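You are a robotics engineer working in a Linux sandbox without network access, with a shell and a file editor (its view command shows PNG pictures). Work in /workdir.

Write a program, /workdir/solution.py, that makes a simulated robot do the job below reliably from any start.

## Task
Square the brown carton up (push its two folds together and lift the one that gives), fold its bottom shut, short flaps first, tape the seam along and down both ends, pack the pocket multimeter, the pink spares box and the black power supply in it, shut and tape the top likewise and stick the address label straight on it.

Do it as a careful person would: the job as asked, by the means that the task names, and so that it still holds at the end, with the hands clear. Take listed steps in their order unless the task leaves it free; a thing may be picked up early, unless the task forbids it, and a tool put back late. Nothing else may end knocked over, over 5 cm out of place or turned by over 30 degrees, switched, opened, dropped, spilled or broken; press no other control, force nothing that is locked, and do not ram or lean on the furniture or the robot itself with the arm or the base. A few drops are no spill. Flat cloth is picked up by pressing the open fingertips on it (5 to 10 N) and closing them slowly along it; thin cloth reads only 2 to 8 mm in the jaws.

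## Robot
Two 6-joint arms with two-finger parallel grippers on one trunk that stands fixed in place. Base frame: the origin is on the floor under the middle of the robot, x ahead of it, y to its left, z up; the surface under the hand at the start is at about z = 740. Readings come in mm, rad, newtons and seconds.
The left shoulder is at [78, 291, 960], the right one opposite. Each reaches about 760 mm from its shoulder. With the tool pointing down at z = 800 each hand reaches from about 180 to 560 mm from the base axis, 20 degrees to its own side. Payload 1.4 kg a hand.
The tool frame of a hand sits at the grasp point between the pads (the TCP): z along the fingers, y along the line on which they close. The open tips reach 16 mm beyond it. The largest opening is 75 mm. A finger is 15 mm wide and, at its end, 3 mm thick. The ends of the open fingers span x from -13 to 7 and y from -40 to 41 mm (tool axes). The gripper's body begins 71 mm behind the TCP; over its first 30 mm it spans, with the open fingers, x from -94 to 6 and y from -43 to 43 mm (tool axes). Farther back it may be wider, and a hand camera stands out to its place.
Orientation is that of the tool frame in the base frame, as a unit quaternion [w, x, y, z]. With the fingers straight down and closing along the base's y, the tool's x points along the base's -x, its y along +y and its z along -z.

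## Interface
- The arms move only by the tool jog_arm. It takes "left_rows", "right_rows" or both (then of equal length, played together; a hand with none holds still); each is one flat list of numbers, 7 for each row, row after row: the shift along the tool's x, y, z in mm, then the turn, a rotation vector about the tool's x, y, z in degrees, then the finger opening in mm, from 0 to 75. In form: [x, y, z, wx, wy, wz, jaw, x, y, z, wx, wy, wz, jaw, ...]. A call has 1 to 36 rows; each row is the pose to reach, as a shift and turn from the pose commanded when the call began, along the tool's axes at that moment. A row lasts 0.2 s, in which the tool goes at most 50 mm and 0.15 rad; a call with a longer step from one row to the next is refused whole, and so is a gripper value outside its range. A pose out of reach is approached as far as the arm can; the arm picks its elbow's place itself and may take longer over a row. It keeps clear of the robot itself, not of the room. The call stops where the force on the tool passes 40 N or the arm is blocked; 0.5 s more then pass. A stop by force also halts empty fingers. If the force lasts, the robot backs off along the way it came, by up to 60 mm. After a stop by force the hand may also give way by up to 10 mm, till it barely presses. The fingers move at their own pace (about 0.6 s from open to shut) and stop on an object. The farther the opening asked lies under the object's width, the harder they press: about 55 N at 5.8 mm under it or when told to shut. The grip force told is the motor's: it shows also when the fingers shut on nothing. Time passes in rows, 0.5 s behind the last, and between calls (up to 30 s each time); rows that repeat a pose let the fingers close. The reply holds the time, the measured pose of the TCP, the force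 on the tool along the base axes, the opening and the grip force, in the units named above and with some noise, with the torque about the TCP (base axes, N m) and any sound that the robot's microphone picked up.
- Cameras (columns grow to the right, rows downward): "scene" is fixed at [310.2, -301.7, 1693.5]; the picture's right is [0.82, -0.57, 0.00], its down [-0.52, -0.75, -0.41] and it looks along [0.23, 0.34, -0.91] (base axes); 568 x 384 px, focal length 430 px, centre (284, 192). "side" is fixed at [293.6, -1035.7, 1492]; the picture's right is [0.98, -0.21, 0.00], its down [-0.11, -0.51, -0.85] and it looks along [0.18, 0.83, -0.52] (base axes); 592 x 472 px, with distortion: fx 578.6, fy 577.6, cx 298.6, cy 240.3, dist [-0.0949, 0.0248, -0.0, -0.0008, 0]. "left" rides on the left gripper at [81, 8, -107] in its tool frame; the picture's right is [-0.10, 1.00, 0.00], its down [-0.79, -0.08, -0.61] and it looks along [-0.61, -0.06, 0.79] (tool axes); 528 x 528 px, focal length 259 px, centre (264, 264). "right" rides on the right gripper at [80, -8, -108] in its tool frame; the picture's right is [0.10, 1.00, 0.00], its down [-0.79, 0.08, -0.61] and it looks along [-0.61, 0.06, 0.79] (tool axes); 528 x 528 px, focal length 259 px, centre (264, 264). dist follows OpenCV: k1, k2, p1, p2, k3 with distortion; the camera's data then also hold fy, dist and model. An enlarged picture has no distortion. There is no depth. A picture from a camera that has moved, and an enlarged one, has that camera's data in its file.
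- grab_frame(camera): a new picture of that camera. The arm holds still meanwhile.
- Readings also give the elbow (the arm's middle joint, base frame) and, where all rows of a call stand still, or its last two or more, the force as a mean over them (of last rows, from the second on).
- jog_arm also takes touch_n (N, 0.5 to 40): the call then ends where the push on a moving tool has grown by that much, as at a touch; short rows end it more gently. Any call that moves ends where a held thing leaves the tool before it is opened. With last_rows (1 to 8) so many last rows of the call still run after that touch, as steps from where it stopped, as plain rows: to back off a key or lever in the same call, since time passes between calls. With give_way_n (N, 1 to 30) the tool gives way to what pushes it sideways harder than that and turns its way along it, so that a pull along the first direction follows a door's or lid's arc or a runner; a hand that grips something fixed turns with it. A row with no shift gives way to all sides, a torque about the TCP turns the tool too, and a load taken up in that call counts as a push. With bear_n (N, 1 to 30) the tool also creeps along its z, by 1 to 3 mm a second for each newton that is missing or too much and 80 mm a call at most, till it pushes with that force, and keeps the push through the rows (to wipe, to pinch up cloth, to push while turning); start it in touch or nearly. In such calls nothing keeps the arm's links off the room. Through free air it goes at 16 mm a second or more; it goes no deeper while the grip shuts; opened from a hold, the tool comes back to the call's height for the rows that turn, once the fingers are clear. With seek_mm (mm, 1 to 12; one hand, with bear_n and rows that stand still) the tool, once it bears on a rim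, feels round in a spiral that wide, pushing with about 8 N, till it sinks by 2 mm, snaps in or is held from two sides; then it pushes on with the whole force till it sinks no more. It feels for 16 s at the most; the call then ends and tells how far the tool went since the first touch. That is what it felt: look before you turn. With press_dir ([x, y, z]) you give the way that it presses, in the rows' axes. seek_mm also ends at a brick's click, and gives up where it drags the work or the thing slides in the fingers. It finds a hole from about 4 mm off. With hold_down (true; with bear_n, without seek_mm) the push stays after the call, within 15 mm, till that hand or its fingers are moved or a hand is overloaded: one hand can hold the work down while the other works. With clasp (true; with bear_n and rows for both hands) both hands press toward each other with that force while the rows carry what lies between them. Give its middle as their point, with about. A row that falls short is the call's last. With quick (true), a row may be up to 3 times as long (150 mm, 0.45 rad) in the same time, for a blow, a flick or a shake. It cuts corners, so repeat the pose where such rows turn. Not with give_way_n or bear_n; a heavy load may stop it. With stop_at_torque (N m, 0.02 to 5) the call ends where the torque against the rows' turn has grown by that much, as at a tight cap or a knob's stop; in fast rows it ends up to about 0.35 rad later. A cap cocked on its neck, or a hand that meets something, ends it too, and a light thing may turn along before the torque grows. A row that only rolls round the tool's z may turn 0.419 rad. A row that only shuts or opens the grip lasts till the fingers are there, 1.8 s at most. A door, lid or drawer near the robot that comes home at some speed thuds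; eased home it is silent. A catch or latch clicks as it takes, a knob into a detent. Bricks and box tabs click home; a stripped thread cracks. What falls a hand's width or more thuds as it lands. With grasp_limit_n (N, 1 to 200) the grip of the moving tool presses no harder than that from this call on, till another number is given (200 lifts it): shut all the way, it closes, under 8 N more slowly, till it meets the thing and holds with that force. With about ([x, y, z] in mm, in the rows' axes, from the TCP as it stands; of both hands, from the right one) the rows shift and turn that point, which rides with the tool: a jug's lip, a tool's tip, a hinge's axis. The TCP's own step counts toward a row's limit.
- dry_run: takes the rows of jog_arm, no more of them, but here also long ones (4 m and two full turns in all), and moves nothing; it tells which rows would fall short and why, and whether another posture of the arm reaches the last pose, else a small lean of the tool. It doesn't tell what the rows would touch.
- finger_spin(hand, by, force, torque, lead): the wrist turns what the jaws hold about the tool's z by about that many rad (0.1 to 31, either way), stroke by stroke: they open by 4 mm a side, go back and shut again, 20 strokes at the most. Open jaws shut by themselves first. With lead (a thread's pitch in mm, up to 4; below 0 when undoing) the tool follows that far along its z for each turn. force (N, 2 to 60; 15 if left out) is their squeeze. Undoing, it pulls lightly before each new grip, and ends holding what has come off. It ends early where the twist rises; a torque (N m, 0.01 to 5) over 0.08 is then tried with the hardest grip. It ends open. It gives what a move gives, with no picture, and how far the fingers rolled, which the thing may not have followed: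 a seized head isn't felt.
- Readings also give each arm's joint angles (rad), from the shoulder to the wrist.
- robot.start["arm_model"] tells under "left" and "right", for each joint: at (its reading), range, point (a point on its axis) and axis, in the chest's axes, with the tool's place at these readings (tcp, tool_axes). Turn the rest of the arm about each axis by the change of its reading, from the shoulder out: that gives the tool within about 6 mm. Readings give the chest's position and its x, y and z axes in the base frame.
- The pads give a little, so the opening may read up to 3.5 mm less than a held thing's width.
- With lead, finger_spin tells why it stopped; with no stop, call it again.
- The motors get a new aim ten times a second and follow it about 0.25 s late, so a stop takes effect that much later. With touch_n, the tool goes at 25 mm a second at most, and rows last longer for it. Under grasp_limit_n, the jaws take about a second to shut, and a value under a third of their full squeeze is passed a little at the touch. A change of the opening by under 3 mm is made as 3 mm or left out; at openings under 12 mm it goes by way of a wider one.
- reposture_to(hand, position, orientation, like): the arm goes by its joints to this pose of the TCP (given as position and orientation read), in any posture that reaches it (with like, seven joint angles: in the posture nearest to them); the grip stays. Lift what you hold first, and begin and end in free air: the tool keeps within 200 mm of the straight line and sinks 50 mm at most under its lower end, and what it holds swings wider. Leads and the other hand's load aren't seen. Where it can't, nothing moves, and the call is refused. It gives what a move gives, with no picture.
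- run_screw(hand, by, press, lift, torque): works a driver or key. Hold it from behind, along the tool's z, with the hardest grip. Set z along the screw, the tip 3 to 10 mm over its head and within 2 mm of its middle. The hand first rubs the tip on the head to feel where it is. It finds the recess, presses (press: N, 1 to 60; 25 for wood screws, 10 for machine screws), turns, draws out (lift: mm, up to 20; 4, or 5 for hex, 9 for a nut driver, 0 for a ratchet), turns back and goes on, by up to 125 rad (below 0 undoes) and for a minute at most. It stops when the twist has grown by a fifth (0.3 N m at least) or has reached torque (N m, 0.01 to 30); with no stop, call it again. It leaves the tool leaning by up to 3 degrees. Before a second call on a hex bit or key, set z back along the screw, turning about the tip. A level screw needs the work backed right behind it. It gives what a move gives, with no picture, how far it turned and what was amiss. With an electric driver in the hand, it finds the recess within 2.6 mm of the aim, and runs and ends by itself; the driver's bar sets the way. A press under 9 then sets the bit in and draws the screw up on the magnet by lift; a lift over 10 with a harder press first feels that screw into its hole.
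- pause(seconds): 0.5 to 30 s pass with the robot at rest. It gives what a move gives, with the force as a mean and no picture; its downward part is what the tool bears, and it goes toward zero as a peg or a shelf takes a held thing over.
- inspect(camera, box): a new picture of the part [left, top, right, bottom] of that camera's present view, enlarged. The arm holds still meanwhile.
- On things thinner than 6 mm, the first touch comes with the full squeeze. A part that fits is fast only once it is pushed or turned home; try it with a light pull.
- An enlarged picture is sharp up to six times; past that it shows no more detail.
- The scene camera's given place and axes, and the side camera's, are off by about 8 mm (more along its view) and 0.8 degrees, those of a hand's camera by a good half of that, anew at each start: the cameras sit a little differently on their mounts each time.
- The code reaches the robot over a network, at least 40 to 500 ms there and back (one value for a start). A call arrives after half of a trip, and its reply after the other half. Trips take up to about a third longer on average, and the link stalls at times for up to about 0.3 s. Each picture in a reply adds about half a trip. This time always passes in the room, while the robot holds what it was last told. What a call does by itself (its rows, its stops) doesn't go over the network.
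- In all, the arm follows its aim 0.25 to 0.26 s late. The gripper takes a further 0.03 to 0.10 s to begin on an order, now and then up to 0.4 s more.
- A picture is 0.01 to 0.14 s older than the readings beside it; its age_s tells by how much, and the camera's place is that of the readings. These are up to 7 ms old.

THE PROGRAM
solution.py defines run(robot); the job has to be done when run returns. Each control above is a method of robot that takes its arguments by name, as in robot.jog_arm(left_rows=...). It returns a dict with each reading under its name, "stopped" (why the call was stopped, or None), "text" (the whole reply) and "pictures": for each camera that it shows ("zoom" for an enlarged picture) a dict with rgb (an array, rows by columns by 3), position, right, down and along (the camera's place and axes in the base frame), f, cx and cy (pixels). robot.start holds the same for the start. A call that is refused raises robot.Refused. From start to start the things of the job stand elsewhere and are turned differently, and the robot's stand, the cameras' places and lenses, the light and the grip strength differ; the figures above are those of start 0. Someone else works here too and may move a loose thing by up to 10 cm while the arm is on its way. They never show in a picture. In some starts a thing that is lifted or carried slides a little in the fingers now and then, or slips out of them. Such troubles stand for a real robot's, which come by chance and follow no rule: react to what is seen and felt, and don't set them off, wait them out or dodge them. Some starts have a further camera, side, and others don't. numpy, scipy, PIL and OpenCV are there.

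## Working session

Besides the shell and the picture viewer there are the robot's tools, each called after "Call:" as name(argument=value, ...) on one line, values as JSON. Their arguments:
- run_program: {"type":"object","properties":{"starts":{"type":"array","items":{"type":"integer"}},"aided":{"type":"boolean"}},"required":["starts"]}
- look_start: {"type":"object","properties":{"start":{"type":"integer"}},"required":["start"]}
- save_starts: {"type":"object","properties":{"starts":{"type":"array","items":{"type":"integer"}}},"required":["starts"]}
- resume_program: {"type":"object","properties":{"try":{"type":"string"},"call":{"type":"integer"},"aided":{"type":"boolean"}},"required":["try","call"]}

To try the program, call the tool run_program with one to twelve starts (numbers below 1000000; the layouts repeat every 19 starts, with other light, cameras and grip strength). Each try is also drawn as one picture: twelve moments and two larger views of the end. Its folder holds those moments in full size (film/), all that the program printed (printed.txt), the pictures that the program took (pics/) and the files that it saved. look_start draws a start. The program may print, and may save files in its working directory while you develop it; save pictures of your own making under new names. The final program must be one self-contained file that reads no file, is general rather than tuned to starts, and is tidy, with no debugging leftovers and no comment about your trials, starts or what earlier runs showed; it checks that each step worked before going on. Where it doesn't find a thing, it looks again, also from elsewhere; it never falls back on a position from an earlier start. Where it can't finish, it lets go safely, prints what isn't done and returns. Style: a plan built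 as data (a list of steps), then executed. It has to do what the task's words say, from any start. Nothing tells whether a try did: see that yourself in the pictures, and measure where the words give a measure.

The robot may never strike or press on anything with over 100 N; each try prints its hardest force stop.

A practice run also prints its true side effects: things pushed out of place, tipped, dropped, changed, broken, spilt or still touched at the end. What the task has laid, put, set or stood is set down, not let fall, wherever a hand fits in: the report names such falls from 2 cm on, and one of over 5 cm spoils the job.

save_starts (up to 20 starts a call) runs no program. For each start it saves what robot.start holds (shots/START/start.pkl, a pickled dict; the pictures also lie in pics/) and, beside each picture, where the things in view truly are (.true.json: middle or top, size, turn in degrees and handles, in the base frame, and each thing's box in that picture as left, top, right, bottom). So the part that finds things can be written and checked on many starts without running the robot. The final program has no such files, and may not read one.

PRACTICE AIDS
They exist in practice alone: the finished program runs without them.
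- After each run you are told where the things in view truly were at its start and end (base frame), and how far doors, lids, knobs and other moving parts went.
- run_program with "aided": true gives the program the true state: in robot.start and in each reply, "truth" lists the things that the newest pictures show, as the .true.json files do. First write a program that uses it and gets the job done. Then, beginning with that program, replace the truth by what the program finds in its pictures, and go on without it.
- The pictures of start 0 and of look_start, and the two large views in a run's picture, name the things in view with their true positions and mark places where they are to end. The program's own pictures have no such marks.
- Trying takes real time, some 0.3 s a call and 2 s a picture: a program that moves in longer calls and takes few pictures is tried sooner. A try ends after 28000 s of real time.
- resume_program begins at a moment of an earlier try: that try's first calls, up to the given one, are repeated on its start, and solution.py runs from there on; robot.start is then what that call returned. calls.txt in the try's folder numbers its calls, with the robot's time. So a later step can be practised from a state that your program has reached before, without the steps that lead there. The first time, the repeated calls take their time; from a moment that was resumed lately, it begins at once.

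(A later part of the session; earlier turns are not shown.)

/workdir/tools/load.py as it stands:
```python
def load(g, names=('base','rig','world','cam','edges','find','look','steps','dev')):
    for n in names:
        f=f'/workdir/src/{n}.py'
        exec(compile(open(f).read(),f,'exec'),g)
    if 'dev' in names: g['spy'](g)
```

```bash
cd /workdir && ls -la . src tools && wc -l src/*.py tools/*.py && cat solution.py
```

```text
.:
total 48
drwxr-xr-x  9 agent agent 4096 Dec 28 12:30 .
drwxr-xr-x 22 root  root  4096 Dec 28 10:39 ..
drwxr-xr-x  2 agent agent 4096 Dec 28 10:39 pics
drwxr-xr-x 54 agent agent 4096 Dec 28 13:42 runs
drwxr-xr-x 21 agent agent 4096 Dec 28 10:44 shots
-rw-r--r--  1 agent agent  293 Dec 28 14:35 solution.py
drwxr-xr-x  2 agent agent 4096 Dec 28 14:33 src
drwxr-xr-x  3 agent agent 4096 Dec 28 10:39 start0
drwxr-xr-x  3 agent agent 4096 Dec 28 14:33 tools
drwxr-xr-x  2 agent agent 4096 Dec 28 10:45 v

src:
total 104
drwxr-xr-x 2 agent agent  4096 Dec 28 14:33 .
drwxr-xr-x 9 agent agent  4096 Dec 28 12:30 ..
-rw-r--r-- 1 agent agent  3104 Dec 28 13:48 base.py
-rw-r--r-- 1 agent agent  7443 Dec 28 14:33 cam.py
-rw-r--r-- 1 agent agent  8093 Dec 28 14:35 dev.py
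-rw-r--r-- 1 agent agent  8808 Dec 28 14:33 edges.py
-rw-r--r-- 1 agent agent  4334 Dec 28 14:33 find.py
-rw-r--r-- 1 agent agent  6986 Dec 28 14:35 look.py
-rw-r--r-- 1 agent agent 14673 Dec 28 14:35 rig.py
-rw-r--r-- 1 agent agent 21202 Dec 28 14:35 steps.py
-rw-r--r-- 1 agent agent  7711 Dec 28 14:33 world.py

tools:
total 56
drwxr-xr-x 3 agent agent  4096 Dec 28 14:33 .
drwxr-xr-x 9 agent agent  4096 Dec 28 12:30 ..
drwxr-xr-x 2 agent agent  4096 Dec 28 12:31 __pycache__
-rw-r--r-- 1 agent agent  3914 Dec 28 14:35 fake.py
-rw-r--r-- 1 agent agent  2496 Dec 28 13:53 lab.py
-rw-r--r-- 1 agent agent 22103 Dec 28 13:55 layouts.pkl
-rw-r--r-- 1 agent agent   222 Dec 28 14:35 load.py
-rw-r--r-- 1 agent agent   530 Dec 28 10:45 mont.py
-rwxr-xr-x 1 agent agent   330 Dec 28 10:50 show.sh
  109 src/base.py
  130 src/cam.py
  122 src/dev.py
  160 src/edges.py
   69 src/find.py
  144 src/look.py
  311 src/rig.py
  448 src/steps.py
  160 src/world.py
   58 tools/fake.py
   36 tools/lab.py
    5 tools/load.py
   12 tools/mont.py
 1764 total
import sys; sys.path.insert(0,'/workdir/tools')
from load import load; load(globals())
STEPS=[('survey','survey'),('slid','slide_flat_carton'),('square','square_up'),('stood','stand_up'),('short','fold_short_flaps',155),('long','fold_long_flaps')]
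def run(robot):
    play(begin(robot),STEPS)
```

```bash
cd /workdir && cat src/base.py src/rig.py
```

```text
import copy
import functools
import itertools
import math
import numpy as np
import cv2
from scipy.optimize import least_squares
from scipy.sparse import coo_matrix
from scipy.sparse.csgraph import connected_components
from scipy.spatial.distance import cdist
from scipy.spatial.transform import Rotation

TABLE = 740.0
UP = np.array([0.0, 0.0, 1.0])
SIDES = ("left", "right")


def vec(*a):
    return np.array(a, float)


def norm(v):
    return math.sqrt(np.dot(v, v))


def unit(v):
    return np.asarray(v, float) / norm(v)


def cross(a, b):
    return vec(a[1] * b[2] - a[2] * b[1], a[2] * b[0] - a[0] * b[2], a[0] * b[1] - a[1] * b[0])


def cos(deg):
    return math.cos(math.radians(deg))


def sin(deg):
    return math.sin(math.radians(deg))


def rot(axis, deg):
    return Rotation.from_rotvec(unit(axis) * math.radians(deg)).as_matrix()


def rotvec(R):
    return Rotation.from_matrix(R).as_rotvec()


def from_rotvec(w):
    return Rotation.from_rotvec(w).as_matrix()


def from_quat(q):
    return Rotation.from_quat([q[1], q[2], q[3], q[0]]).as_matrix()


def to_quat(R):
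    x, y, z, w = Rotation.from_matrix(R).as_quat()
    return [float(w), float(x), float(y), float(z)]


def frame(z, x=None, y=None):
    """Tool axes with the fingers along z and its x (or y) as near as can be to the given one."""
    z = unit(z)
    if x is None:
        x = cross(y, z)
    x = unit(np.asarray(x, float) - z * np.dot(x, z))
    return np.column_stack([x, cross(z, x), z])


def heading(deg):
    a = math.radians(deg)
    return vec(math.cos(a), math.sin(a), 0)


def bearing(v):
    return math.degrees(math.atan2(v[1], v[0]))


def wrap(deg, period=360.0):
    return (deg + period / 2) % period - period / 2


UPPER, FORE, FORE_BEND, WRIST, HAND, CRANK = 264.0, 252.2, 0.2402, 73.7, 166.6, 43.5
LIMITS = np.array([[-2.58, 3.01], [-1.535, 2.059], [0.035, 3.054], [-1.535, 1.535], [0.035, 3.106], [-2.059, 2.059]])


def joints_for(side, p, R, zero=0.0):
    """Joint angles (elbow up) for a tool pose, and their least distance from a limit (below 0: out of reach)."""
    s = 1.0 if side == "left" else -1.0
    w = p - R[:, 2] * HAND - R[:, 0] * CRANK - vec(60, 300 * s, 960)
    phi = math.atan2(w[1], w[0])
    r, n = vec(math.cos(phi), math.sin(phi), 0), vec(-math.sin(phi), math.cos(phi), 0)
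    z = R[:, 2]
    pitch = math.atan2(z @ r, z[2]) % (2 * math.pi)
    link = r * math.sin(pitch) + UP * math.cos(pitch)
    yaw = math.asin(max(-1.0, min(1.0, z @ n)))
    a, b = w @ r - 20 - WRIST * math.sin(pitch), w[2] - WRIST * math.cos(pitch)
    d = math.hypot(a, b)
    c = (d * d - UPPER ** 2 - FORE ** 2) / (2 * UPPER * FORE)
    bend = math.acos(max(-1.0, min(1.0, c)))
    j2 = math.atan2(a, b) - math.atan2(FORE * math.sin(bend), UPPER + FORE * math.cos(bend))
    j3 = bend + FORE_BEND
    x0 = cross(n, link)
    roll = math.atan2(cross(x0, R[:, 0]) @ z, x0 @ R[:, 0])
    q = vec(-s * phi, j2, j3, pitch - j2 - j3, math.pi / 2 + s * yaw, -s * roll)
    room = min(np.min(q - zero - LIMITS[:, 0]), np.min(LIMITS[:, 1] - q + zero), (UPPER + FORE - d) / 60.0)
    return q, room
class Trouble(Exception):
    """A step did not work out."""


class Pose:
    def __init__(self, p, R=np.eye(3)):
        self.p, self.R = np.array(p, float), np.array(R, float)

    def __matmul__(self, other):
        if isinstance(other, Pose):
            return Pose(self.p + self.R @ other.p, self.R @ other.R)
        return np.asarray(other, float) @ self.R.T + self.p

    def __add__(self, shift):
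        return Pose(self.p + shift, self.R)

    def __sub__(self, shift):
        return Pose(self.p - shift, self.R)

    def inv(self):
        return Pose(-self.R.T @ self.p, self.R.T)

    def toward(self, other, t):
        return Pose(self.p + (other.p - self.p) * t, self.R @ from_rotvec(rotvec(self.R.T @ other.R) * t))

    def turned(self, axis, deg, about=None):
        about = self.p if about is None else about
        Q = rot(axis, deg)
        return Pose(about + Q @ (self.p - about), Q @ self.R)

    def gap(self, other):
        """Distance (mm) and angle (degrees) to another pose."""
        return norm(other.p - self.p), math.degrees(norm(rotvec(self.R.T @ other.R)))


ORIGIN, TIP = Pose((0, 0, 0)), Pose((3, 0, 16))
SPRINGS = vec(330, 280, 250, 11.5, 14, 10)
PLAY = np.radians(vec(0.035, 0.035, 0.035, 0.4, 0.4, 0.4))
FOOT_LEAN = np.radians(vec(0, -0.85, 0))
SWEEP = vec(500, 500, 400, 260, 200, 120)


def shoulder(side):
    return vec(60, 300 if side == "left" else -300, 960)


def pose_for(side, q):
    """The pose of the TCP at these joint angles."""
    s = 1.0 if side == "left" else -1.0
    r, n = heading(math.degrees(-s * q[0])), heading(math.degrees(-s * q[0]) + 90)
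    fore, pitch, yaw = q[1] + q[2] - FORE_BEND, q[1] + q[2] + q[3], s * (q[4] - math.pi / 2)
    link = r * math.sin(pitch) + UP * math.cos(pitch)
    w = (shoulder(side) + r * (20 + UPPER * math.sin(q[1]) + FORE * math.sin(fore))
         + UP * (UPPER * math.cos(q[1]) + FORE * math.cos(fore)) + link * WRIST)
    z = link * math.cos(yaw) + n * math.sin(yaw)
    x0 = cross(n, link)
    x = x0 * math.cos(q[5]) - s * cross(z, x0) * math.sin(q[5])
    return Pose(w + z * HAND + x * CRANK, np.column_stack([x, cross(z, x), z]))


def own_weight(side, q):
    """The torques (N m) that the arm's own weight puts on its joints."""
    s = 1.0 if side == "left" else -1.0
    upper, fore, pitch = UPPER * math.sin(q[1]), FORE * math.sin(q[1] + q[2] - FORE_BEND), q[1] + q[2] + q[3]
    yaw = s * (q[4] - math.pi / 2)
    hand = (WRIST + 50 * math.cos(yaw)) * math.sin(pitch)
    return vec(0, 2.95 * upper + 1.72 * fore + hand, 1.72 * fore + hand, hand, 50 * s * math.sin(yaw) * math.cos(pitch), 0) / 102


def jacobian(side, q, tool=TIP):
    """Shift (m) and turn (rad) of the working point for a radian of each joint."""
    at, columns = pose_for(side, q) @ tool, []
    for k in range(6):
        near = pose_for(side, q + np.eye(6)[k] * 1e-4) @ tool
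        D = near.R @ at.R.T
        columns.append(vec(*(near.p - at.p) / 1000, D[2, 1], D[0, 2], D[1, 0]) / 1e-4)
    return np.column_stack(columns)


class Flaws:
    """How an arm differs from its readings: the joints' zeros, the place of its foot and the slip of its camera."""
    SPREAD = vec(0.012, 0.012, 0.015, 0.05, 0.025, 0.03, 11, 3, 3, 0.005, 0.005, 0.004, 3, 3, 9, 0.006, 0.006, 0.006)

    def __init__(self, side, x=np.zeros(18)):
        x, foot = x * self.SPREAD, Pose(shoulder(side))
        self.side, self.zero, self.slip = side, x[:6], Pose(x[12:15], from_rotvec(x[15:]))
        self.base = foot @ Pose(x[6:9], from_rotvec(x[9:12] + FOOT_LEAN)) @ foot.inv()

    def true(self, read, strain=lambda q: 0.0):
        """The TCP as it truly is when the motors tell read."""
        q = joints_for(self.side, read.p, read.R)[0] + self.zero
        return self.base @ pose_for(self.side, q + PLAY * (own_weight(self.side, q) - strain(q)))

    def joints(self, tcp):
        """The true joint angles for a pose of the TCP, and the room left to their limits."""
        tcp = self.base.inv() @ tcp
        return joints_for(self.side, tcp.p, tcp.R, self.zero)


class Hand:
    """One arm: its working point (tool), where that is to be (goal) and what it is to exert there (push)."""

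    def __init__(self, side, rig):
        self.side, self.rig = side, rig
        self.tool, self.load, self.carried = TIP, None, None
        self.flaws, self.push, self.bias = Flaws(side), np.zeros(3), np.zeros(6)
        self.aim, self.goal = self.read, self.pose
        self.jaw = float(np.clip(self.width, 0, 75))

    @property
    def read(self):
        """The TCP as the motors tell it."""
        return Pose(self.rig.now[self.side + "_position"], from_quat(self.rig.now[self.side + "_orientation"]))

    @property
    def pose(self):
        """The working point as it truly is."""
        return self.flaws.true(self.read, lambda q: self.strain(q, self.push)) @ self.tool

    @property
    def width(self):
        return self.rig.now[self.side + "_grip_width"]

    @property
    def force(self):
        return np.array(self.rig.now[self.side + "_force"])

    @property
    def miss(self):
        return self.pose.p - self.goal.p

    def use(self, tool, load=None):
        """Work with another point of the hand; load is the weight (N) it carries and its place from that point."""
        self.goal = self.goal @ self.tool.inv() @ tool
        self.tool, self.load, self.bias = tool, load, np.zeros(6)

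    def joints(self, pose):
        return self.flaws.joints(pose @ self.tool.inv())[0]

    def posed(self, q):
        return self.flaws.base @ pose_for(self.side, q) @ self.tool

    def reach(self, pose):
        return self.flaws.joints(pose @ self.tool.inv())[1]

    def balls(self, pose=None, jaw=None):
        return arm_balls(self.side, (pose or self.goal) @ self.tool.inv(), self.jaw if jaw is None else jaw, self.carried)

    def room(self, pose, jaw=None, but=(), alone=False):
        """How far the arm would be from the things around it and, unless alone, from the other arm."""
        balls = self.balls(pose, jaw)
        room = clearance(balls, self.rig.things(*but))
        room = min(room, np.min(balls[:-FOREARM_BALLS, 0] - balls[:-FOREARM_BALLS, 3]) - TRUNK_FRONT)
        other = self.rig.right if self is self.rig.left else self.rig.left
        return room if alone else min(room, apart(balls, other.balls()) - 10)

    def ease(self, pose, jaw=None, axes=np.eye(3), near=None, **things):
        """Turn a pose about its working point no more than it takes to be in reach and clear of things."""
        boxes = [b for group in {**self.rig.world, **things}.values() for b in group if b.distance(pose.p) < 420]
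        turned = lambda w: Pose(pose.p, pose.R @ from_rotvec(w @ axes))

        def lacks(w):
            balls = self.balls(turned(w), jaw)
            need = np.minimum(0.16 * np.linalg.norm(balls[:, :3] - pose.p, axis=1) - 4, 15) + balls[:, 3]
            room = np.min([b.distance(balls[:, :3]) for b in boxes], axis=0)
            return np.concatenate([w * 8, [100 * max(0.0, 0.17 - self.reach(turned(w)))], np.maximum(need - room, 0)])

        first = np.zeros(len(axes)) if near is None else axes @ rotvec(pose.R.T @ near.R)
        return turned(least_squares(lacks, first, x_scale=0.1, max_nfev=25, ftol=1e-3).x)

    def strain(self, q, push):
        """The joint torques that it takes to exert push and to bear the load."""
        if not self.load and not push.any():
            return np.zeros(6)
        weight, place = self.load or (0.0, np.zeros(3))
        torque = cross((pose_for(self.side, q) @ self.tool).R @ place / 1000, UP * weight)
        return jacobian(self.side, q, self.tool).T @ vec(*push + UP * weight, *torque)

    def command(self, goal, push):
        """The TCP pose to ask for, so that the springy joints leave the working point at goal."""
        q = self.joints(goal)
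        give = self.strain(q, push) * (1 / SPRINGS + PLAY) - PLAY * own_weight(self.side, q)
        return pose_for(self.side, q - self.flaws.zero + self.bias + give)

    def trim(self, *held, gain=0.9):
        """Correct for what the hand missed its goal by, except along the directions in which something holds it."""
        for n in held:
            self.goal = self.goal + n * (n @ self.miss)
        q = self.joints(self.goal)
        J = jacobian(self.side, q, self.tool)
        slip = vec(*-self.miss / 1000, *rotvec(self.goal.R @ self.pose.R.T))
        free = np.eye(6) - sum(np.outer(vec(*n, 0, 0, 0), vec(*n, 0, 0, 0)) for n in held)
        give = free @ (J / SPRINGS) @ J.T @ free
        self.bias = self.bias + gain * J.T @ np.linalg.solve(give + np.eye(6) * 1e-5, free @ slip) / SPRINGS


class Rig:
    """The robot, moved by poses in the base frame."""

    def __init__(self, robot):
        self.robot, self.now = robot, robot.start
        self.left, self.right = Hand("left", self), Hand("right", self)
        self.hands = {"left": self.left, "right": self.right}
        self.world = {"table": [TABLE_TOP], "stand": [STAND]}

    def things(self, *but):
        return [box for name, boxes in self.world.items() if name not in but for box in boxes]

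    def go(self, *keys, speed=200.0, turn=40.0, rest=2, **options):
        """Move through keys ({side: pose, side_push: force, side_jaw: opening}); returns why it stopped, or None."""
        hands = [h for s, h in self.hands.items() if any(k.startswith(s) for key in keys for k in key)]
        rows = {h.side: [] for h in hands}
        last = {h.side: h.aim for h in hands}
        for key in keys:
            ends = {h.side: (key.get(h.side, h.goal), key.get(h.side + "_push", h.push)) for h in hands}
            gaps = [h.goal.gap(ends[h.side][0]) for h in hands]
            parts = max([1] + [math.ceil(max(d / 120, a / 25)) for d, a in gaps])
            for k in range(1, parts + 1):
                aims = {h.side: h.command(h.goal.toward(ends[h.side][0], k / parts),
                                          h.push + (ends[h.side][1] - h.push) * k / parts) for h in hands}
                step, swing = min(48.0, key.get("speed", speed) * 0.2), min(8.2, key.get("turn", turn) * 0.2)
                n = max([key.get("rows", 1)] + [math.ceil(max(d / step, a / swing) - 1e-6)
                                                for d, a in (last[s].gap(aims[s]) for s in aims)])
                for h in hands:
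                    jaw = key.get(h.side + "_jaw", h.jaw)
                    rows[h.side] += [(last[h.side].toward(aims[h.side], (i + 1) / n), jaw) for i in range(n)]
                last = aims
            for h in hands:
                h.goal, h.push = ends[h.side]
                h.jaw = key.get(h.side + "_jaw", h.jaw)
        return self.play({s: r + r[-1:] * rest for s, r in rows.items()}, **options)

    def play(self, rows, **options):
        for first in range(0, max(len(r) for r in rows.values()), 36):
            args = {}
            for s, r in rows.items():
                back, flat = self.hands[s].aim.inv(), []
                for pose, jaw in r[first:first + 36]:
                    step = back @ pose
                    flat += [*step.p, *np.degrees(rotvec(step.R)), np.clip(jaw, 0, 75)]
                args[s + "_rows"] = [round(float(x), 4) for x in flat]
            self.now = self.robot.jog_arm(**args, **options)
            why = self.now["stopped"] or ("out of reach" if "out of reach" in self.now["text"] else None)
            for s, r in rows.items():
                hand = self.hands[s]
                hand.aim = hand.read if why else r[first:first + 36][-1][0]
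                if why:
                    hand.push, hand.bias = np.zeros(3), np.zeros(6)
                    hand.goal = hand.pose
            if why:
                return why
        return None

    def way(self, side, goal, jaw):
        """Poses that lead the hand to goal through free air: trees grown in the joints from both ends, then straightened."""
        hand, dice = self.hands[side], np.random.default_rng(0)
        jaw = max(jaw, hand.jaw)
        ends = [hand.joints(p) for p in (hand.goal, goal)]
        rooms = [hand.room(p, jaw) - 2 for p in (hand.goal, goal)]
        length = lambda a, b: np.linalg.norm((a - b) * SWEEP, axis=-1)
        steps = lambda a, b: np.linspace(a, b, 2 + int(length(a, b) / 18))[1:]

        def free(q):
            return hand.room(hand.posed(q), jaw) >= min([22.0] + [r + 0.08 * length(q, e) for r, e in zip(rooms, ends)])

        def grow(tree, to):
            route = min(tree, key=lambda route: length(route[-1], to))
            for q in itertools.takewhile(free, steps(route[-1], to)):
                route = route + [q]
                tree.append(route)
            return route

        trees = [[[q]] for q in ends]
        routes = [grow(trees[0], ends[1]), [ends[1]]]
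        for k in itertools.count():
            if length(routes[0][-1], routes[1][-1]) < 1e-6:
                break
            if k > 1500:
                raise Trouble(f"no free way for the {side} hand")
            q = ends[0] + (ends[1] - ends[0]) * dice.uniform() + dice.normal(0, 0.25 + min(k, 300) / 600, 6)
            routes[k % 2] = grow(trees[k % 2], np.clip(q, LIMITS[:, 0] + 0.25, LIMITS[:, 1] - 0.15))
            routes[1 - k % 2] = grow(trees[1 - k % 2], routes[k % 2][-1])
        route = routes[0] + routes[1][-2::-1]
        for _ in range(40 if k else 0):
            i, j = sorted(dice.integers(0, len(route), 2))
            if j > i + 2 and all(free(q) for q in steps(route[i], route[j])):
                route[i + 1:j + 1] = list(steps(route[i], route[j]))
        return [hand.posed(q) for q in route[2:-1:2]] + [goal]

    def travel(self, side, goal, jaw=None, speed=230.0, **options):
        """Move one hand through free air."""
        hand = self.hands[side]
        jaw = hand.jaw if jaw is None else jaw
        hand.bias = np.zeros(6)
        keys = [{side: p, side + "_push": np.zeros(3), side + "_jaw": jaw} for p in self.way(side, goal, jaw)]
        why = self.go(*keys, speed=speed, **options)
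        if why:
            raise Trouble(f"the {side} hand was stopped on its way: {why}")

    def let_go(self, *sides):
        """Stop pushing, and leave the hands where they are."""
        for side in sides:
            self.hands[side].bias = np.zeros(6)
        self.go({**{s: Pose(self.hands[s].pose.p, self.hands[s].goal.R) for s in sides}, **{s + "_push": np.zeros(3) for s in sides}},
                speed=80, rest=0)

    def grip(self, side, opening, **options):
        return self.go({side + "_jaw": opening}, rest=1, **options)

    def pause(self, seconds=0.5):
        self.now = self.robot.pause(seconds=seconds)
```

```bash
cd /workdir && cat src/world.py src/cam.py
```

```text
class Box:
    def __init__(self, pose, size):
        self.pose, self.half = pose, np.array(size, float) / 2

    def distance(self, points):
        q = np.abs((points - self.pose.p) @ self.pose.R) - self.half
        return np.linalg.norm(np.maximum(q, 0), axis=-1) + np.minimum(q.max(-1), 0)

    def at(self, place):
        return Box(place @ self.pose, 2 * self.half)


def block(pose, x, y, z):
    """A box given by its spans along the axes of a pose."""
    spans = np.array([x, y, z], float)
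    return Box(pose @ Pose(spans.mean(1)), np.abs(spans[:, 1] - spans[:, 0]))


def level(p, yaw):
    return Pose(p, rot(UP, yaw))


def string_of_balls(a, b, radius, step=None, n=None):
    n = n or max(1, math.ceil(norm(np.subtract(b, a)) / (step or radius)))
    return np.column_stack([np.linspace(a, b, n + 1), np.full(n + 1, radius)])


@functools.lru_cache(None)
def hand_balls(side, jaw):
    """The hand as balls (x, y, z, radius) in the TCP's axes."""
    eye = (86, 8 if side == "left" else -8, -114)
    parts = [string_of_balls((-43, 0, -120), (-43, 0, -165), 34), string_of_balls((-10, 0, -135), eye, 8, 16), [(*eye, 19)]]
    for s in (-1, 1):
        for f in np.linspace(0, 1, 8):
            for y in (jaw / 2 + 1.5, jaw / 2 + 1.5 + 20 * f):
                parts.append(string_of_balls((6, s * y, 15 - 86 * f), (-7 - 86 * f, s * y, 15 - 86 * f), 1.5, 16))
        for y in (15, 42):
            parts.append(string_of_balls((-8, s * y, -86), (-80, s * y, -86), 15))
    return np.vstack(parts)


def arm_balls(side, tcp, jaw, carried=None):
    """Hand, wrist and arm as balls in the base frame."""
    balls = hand_balls(side, round(jaw / 5) * 5)
    if carried is not None:
        balls = np.vstack([balls, carried])
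    q = joints_for(side, tcp.p, tcp.R)[0]
    r = heading(math.degrees(q[0]) * (-1 if side == "left" else 1))
    along = lambda pitch: r * math.sin(pitch) + UP * math.cos(pitch)
    elbow = vec(60, 300 if side == "left" else -300, 960) + r * 20 + along(q[1]) * UPPER
    knuckle = tcp @ vec(-CRANK, 0, -HAND)
    wrist = knuckle - along(q[1] + q[2] + q[3]) * WRIST
    return np.vstack([carried_along(tcp, balls),
                      string_of_balls(knuckle, wrist, 46, n=2), string_of_balls(wrist, elbow, 44, n=FOREARM_BALLS - 1)])


def clearance(balls, boxes):
    return min((np.min(b.distance(balls[:, :3]) - balls[:, 3]) for b in boxes), default=500.0)


def apart(balls, others):
    return np.min(cdist(balls[:, :3], others[:, :3]) - balls[:, 3:] - others[:, 3])


TABLE_TOP = block(ORIGIN, (-500, 1500), (-1500, 1500), (0, TABLE))
STAND = block(ORIGIN, (-300, 150), (-450, 450), (0, 885))
TRUNK_FRONT, FOREARM_BALLS = 95.0, 7

LONG, WIDE, HIGH, FLAP, CARD = 220.0, 150.0, 96.0, 76.0, 3.5
ON_FLAPS, ON_BOTTOM = HIGH + FLAP, HIGH + CARD


class Carton:
    """The opened carton. Its pose lies in the middle of its lower end, x to the right, z to its upper end;
    rim is the height of the upper creases, skew how far it is out of square, folded how far the upper flaps are bent in."""
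    PLACES = {"left": (-1, 0), "right": (1, 0), "near": (0, -1), "far": (0, 1)}

    def __init__(self, pose, rim, skew=0.0, **folded):
        self.pose, self.rim, self.skew = pose, rim, skew
        self.folded = {**dict.fromkeys(self.PLACES, 0.0), **folded}
        self.u, self.t = pose.R[:, 0], cross(UP, pose.R[:, 0])
        self.stands = pose.R[2, 2] > 0.7
        self.place = level((*(pose @ vec(0, 0, rim - HIGH / 2))[:2], TABLE), bearing(self.u))

    def bent(self, **folded):
        return Carton(self.pose, self.rim, self.skew, **{**self.folded, **folded})

    def moved(self, pose):
        return Carton(pose, self.rim, self.skew, **self.folded)

    def at(self, x=0.0, y=0.0, z=0.0):
        return self.pose @ vec(x, y, self.rim + z)

    def flap(self, name, angle=None):
        """A flap's pose: in the middle of its crease, y outward from its face, z toward its free edge."""
        (x, y), s, c = self.PLACES[name], sin(self.skew), cos(self.skew)
        out, up = self.pose.R @ vec(x * c, y - x * s, 0), self.pose.R[:, 2]
        upright = Pose(self.at(x * LONG / 2 + y * s * WIDE / 2, y * c * WIDE / 2, -CARD * abs(x)), frame(up, y=out))
        return upright.turned(cross(out, up), self.folded[name] if angle is None else angle)

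    def leaf(self, name, angle=None):
        half = (WIDE if self.PLACES[name][0] else LONG) / 2 - 3
        return block(self.flap(name, angle), (-half, half), (0, CARD), (0, FLAP))

    def boxes(self):
        parts = []
        for name, (x, _) in self.PLACES.items():
            crease, half, wall = self.flap(name, 0), (WIDE if x else LONG) / 2, HIGH - 2 * CARD * abs(x)
            parts += [self.leaf(name), block(crease, (-half, half), (0, CARD), (-wall, 0))]
            if self.rim == ON_FLAPS:
                parts.append(block(crease, (3 - half, half - 3), (0, CARD), (-wall - FLAP, -wall)))
        return parts


def lying(place, rim, skew=0.0):
    """The carton on its side with the upper end toward the robot; place is on the table under the middle of its walls."""
    return Carton(place @ Pose((0, rim - HIGH / 2, WIDE / 2 * cos(skew) + CARD), rot((1, 0, 0), 90)), rim, skew)


def flat_carton(place, opened=2.0):
    """The panels of the carton lying on its front wall; place is under the middle of that wall, x toward the right fold."""
    boxes, corner = [], place @ Pose((-LONG / 2, 0, CARD + 1))
    for length, turn in ((LONG, opened), (WIDE, 180 - opened), (LONG, opened), (WIDE, 0)):
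        crease = HIGH / 2 - (CARD if length == WIDE else 0)
        boxes.append(block(corner, (0, length), (-crease, crease), (-CARD, 0)))
        boxes += [block(corner, (3, length - 3), (s * crease, s * (crease + FLAP)), (-CARD, 0)) for s in (-1, 1)]
        corner = corner @ Pose((length, 0, 0), rot((0, -1, 0), turn))
    return boxes


def brick(x, y, z):
    return block(ORIGIN, (-x / 2, x / 2), (-y / 2, y / 2), (0, z))


def carried_along(place, balls):
    return np.column_stack([place @ balls[:, :3], balls[:, 3]])


FLAT, GUN, LABEL, LEAFLET = "flat carton", "tape gun", "address label", "leaflet"
ITEMS = {"pocket multimeter": (105.0, 55.0, 29.0), "pink spares box": (90.0, 50.0, 28.0), "black power supply": (80.0, 45.0, 30.0)}
LABEL_HEIGHT, SHEET = 75.0, Pose((0, 0, 0), rot((-1, 0, 0), 28))

# Each thing's axes start on the table: under an item's middle (x along it), the label's middle (y into the feeder),
# the middle of the leaflet's foot (y backward) and the middle of the gun's roll (x toward its nose).
BODIES = {**{name: [brick(*size)] for name, size in ITEMS.items()},
          FLAT: [block(ORIGIN, (-110, 260), (-124, 124), (0, 13))],
          LABEL: [block(ORIGIN, (-60, 60), (-33, 85), (0, 76)), block(ORIGIN, (-39, 39), (-58, 0), (73, 77))],
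          LEAFLET: [block(SHEET, (-210, 210), (0, 100), (0, 300))],
          GUN: [block(level((0, 0, 0), yaw), (-52, 52), (-24, 24), (0, 56)) for yaw in (0, 45, 90, 135)]
          + [block(ORIGIN, (-186, -55), (-37, -13), (0, 46)), block(level((0, 0, 0), -30), (50, 132), (-14, 24), (0, 58))]}
ROLLER, HANDLE = Pose((103.5, -61, 30)), vec(-88, -25.5, 26)
GUN_BALLS = np.vstack([[(28 * cos(a), 28 * sin(a), 30, 27) for a in range(0, 360, 45)],
                       string_of_balls((-175, -25, 30), (-60, -25, 30), 16), string_of_balls((104, -61, 10), (104, -61, 46), 12),
                       string_of_balls((88, -38, 8), (88, -38, 50), 7), string_of_balls((-55, -40, 3), (95, -60, 3), 5, 15)])


def item_balls(name):
    length, width, height = ITEMS[name]
    r = height / 2
    return np.vstack([string_of_balls((r - length / 2, y, r), (length / 2 - r, y, r), r) for y in (r - width / 2, width / 2 - r)])
class View:
    """A picture of a hand's camera: pose.R has the picture's right, down and along as columns."""

    def __init__(self, pic, side, read, true, slip, balls):
        self.rgb, self.side, self.read = pic["rgb"], side, read
        self.f, self.centre = pic["f"], vec(pic["cx"], pic["cy"]) - 0.5
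        axes = np.column_stack([pic["right"], pic["down"], pic["along"]])
        self.mount = read.inv() @ Pose(pic["position"], Rotation.from_matrix(axes).as_matrix())
        self.pose = true @ self.mount @ slip
        self.free = np.ones(self.rgb.shape[:2], np.uint8)
        for (x, y, z), r in zip(self.pose.inv() @ balls[:, :3], balls[:, 3]):
            if z > r + 25:
                radius = self.f * (r + 8) * norm((x, y, z)) / z ** 2
                cv2.circle(self.free, tuple(int(c) for c in self.centre + self.f * vec(x, y) / z), int(min(radius, 400)), 0, -1)
        self.free[:3], self.free[-3:], self.free[:, :3], self.free[:, -3:] = 0, 0, 0, 0
        shade = np.log(cv2.GaussianBlur(self.rgb.astype(np.float32), (0, 0), 0.8) + 8)
        self.shade, self.edges = shade - self.wood(shade), edge_map(shade, self.free)

    def wood(self, shade):
        """The shade that the table top has in this picture."""
        uv = self.project([(x, y, TABLE) for x in range(330, 620, 12) for y in range(-650, 300, 12)])
        seen = self.pick(uv, shade)[self.pick(uv, self.free) > 0]
        seen = seen if len(seen) > 40 else shade[self.free > 0]
        woody = np.all(np.abs(np.diff(seen) + (0.3, 0.38)) < (0.2, 0.28), axis=1)
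        return np.median(seen[woody] if woody.sum() > 20 else seen, axis=0)

    def place(self, flaws):
        """The camera's true pose."""
        return flaws.true(self.read) @ self.mount @ flaws.slip

    def project(self, points):
        q = (np.asarray(points, float) - self.pose.p) @ self.pose.R
        return q[..., :2] / np.maximum(q[..., 2:], 1.0) * self.f + self.centre

    def rays(self, uv):
        """Unit rays through these pixels, in the camera's axes."""
        xy = (np.asarray(uv, float) - self.centre) / self.f
        rays = np.concatenate([xy, np.ones_like(xy[..., :1])], -1)
        return rays / np.linalg.norm(rays, axis=-1, keepdims=True)

    def pick(self, uv, image):
        """An image's nearest pixels."""
        h, w = image.shape[:2]
        return image[np.clip(uv[..., 1] + 0.5, 0, h - 1).astype(int), np.clip(uv[..., 0] + 0.5, 0, w - 1).astype(int)]

    def sample(self, uv, image):
        """An image's values between pixels; uv is a table of places."""
        uv = np.asarray(uv, np.float32)
        return cv2.remap(image, uv[..., 0], uv[..., 1], cv2.INTER_LINEAR, borderMode=cv2.BORDER_REPLICATE)

    def shows(self, points, boxes):
        return (self.pick(self.project(points), self.free) > 0) & in_sight(points, self.pose.p, boxes)

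    def edges_near(self, points, ways, offsets):
        """The pixels and normals of points on lines, and how clear an edge runs beside each, by offset."""
        uv = self.project(points)
        along = self.project(points + ways) - uv
        normal = along[:, ::-1] * (1, -1) / (np.linalg.norm(along, axis=1, keepdims=True) + 1e-9)
        found = self.sample(uv[:, None] + normal[:, None] * offsets[:, None], self.edges)
        return uv, normal, np.sum(found * doubled(normal)[:, None], -1)


def feature_tracks(views):
    """Points that at least three views show: for each sighting the view, the point and the ray."""
    sift, rays, marks, links = cv2.SIFT_create(1500, contrastThreshold=0.025, enable_precise_upscale=True), [], [], []
    for view in views:
        spots, described = sift.detectAndCompute(cv2.cvtColor(view.rgb, cv2.COLOR_RGB2GRAY), view.free)
        rays.append(view.rays(np.reshape([s.pt for s in spots], (-1, 2))))
        marks.append(np.sqrt(described / described.sum(1, keepdims=True)) if spots else np.zeros((0, 128)))
    first = np.cumsum([0] + [len(r) for r in rays])
    for i, j in itertools.combinations([k for k, r in enumerate(rays) if len(r) > 20], 2):
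        alike = marks[i] @ marks[j].T
        b, (second, best) = alike.argmax(1), np.partition(alike, -2, axis=1)[:, -2:].T
        a = np.nonzero((alike.argmax(0)[b] == np.arange(len(b))) & (1 - best < 0.62 * (1 - second)))[0]
        normal = np.cross(rays[i][a] @ views[i].pose.R.T, rays[j][b[a]] @ views[j].pose.R.T)
        base = views[j].pose.p - views[i].pose.p
        a = a[np.abs(normal @ base) < 0.15 * norm(base) + 20 * np.linalg.norm(normal, axis=1)]
        if len(a) >= 14:
            p, q = rays[i][a], rays[j][b[a]]
            good = cv2.findEssentialMat(p[:, :2] / p[:, 2:], q[:, :2] / q[:, 2:], np.eye(3), cv2.RANSAC, 0.999, 0.004)[1]
            if good is not None and good.sum() >= 13:
                a = a[good.ravel() > 0]
                links.append(np.column_stack([first[i] + a, first[j] + b[a]]))
    if not links:
        raise Trouble("the pictures have nothing in common")
    links = np.vstack(links)
    point = connected_components(coo_matrix((np.ones(len(links)), links.T), (first[-1],) * 2), directed=False)[1]
    seer = np.repeat(np.arange(len(views)), np.diff(first))
    sightings, seers = np.bincount(point), np.bincount(np.unique(point * len(views) + seer) // len(views))
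    keep = ((sightings >= 3) & (sightings == seers))[point]
    return seer[keep], np.unique(point[keep], return_inverse=True)[1], np.vstack(rays)[keep]


def triangulate(poses, seer, point, rays, weight):
    """Where the rays of each point meet; by how much (rad) and at what distance each ray passes it."""
    eyes = np.array([p.p for p in poses])[seer]
    along = np.einsum("nij,nj->ni", np.array([p.R for p in poses])[seer], rays)
    across = (np.eye(3) - along[:, :, None] * along[:, None, :]) * weight[:, None, None]
    total = lambda table: np.column_stack([np.bincount(point, column) for column in table.T])
    places = np.linalg.solve(total(across.reshape(-1, 9)).reshape(-1, 3, 3) + 1e-12 * np.eye(3),
                             total(np.einsum("nij,nj->ni", across, eyes))[..., None])[..., 0]
    distance = np.linalg.norm(places[point] - eyes, axis=1)
    return places, (places[point] - eyes) / distance[:, None] - along, distance


def calibrate(views):
    """The arms' flaws that make the views agree, by side."""
    tracks = feature_tracks(views)

    def errors(x):
        return {s: Flaws(s, y) for s, y in zip(SIDES, x.reshape(2, -1))}

    def meet(x, weight):
        found = errors(x)
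        return triangulate([v.place(found[v.side]) for v in views], *tracks, weight)

    x, trust, distance = np.zeros(36), np.ones(len(tracks[0])), 400.0
    for scale in vec(20, 12, 8, 5, 3, 2, 1.5, 1.5, 1.5) / 260:
        for _ in range(3):
            _, miss, distance = meet(x, trust * (400 / np.clip(distance, 100, 3000)) ** 2)
            trust = 1 / (1 + np.sum(miss ** 2, 1) / scale ** 2) ** 2 + 1e-6
        weight = trust * (400 / np.clip(distance, 100, 3000)) ** 2
        rest = lambda x: (meet(x, weight)[1] * np.sqrt(trust)[:, None] / scale).ravel()
        r = rest(x)
        J = np.column_stack([(rest(x + step * 1e-3) - r) / 1e-3 for step in np.eye(36)])
        x = x - np.linalg.solve(J.T @ J + np.eye(36), J.T @ r + x)
    good = np.linalg.norm(miss, axis=1) < 0.006
    if min(np.sum(good & np.array([v.side == s for v in views])[tracks[0]]) for s in SIDES) < 150:
        raise Trouble("the pictures do not agree")
    return errors(x)
```

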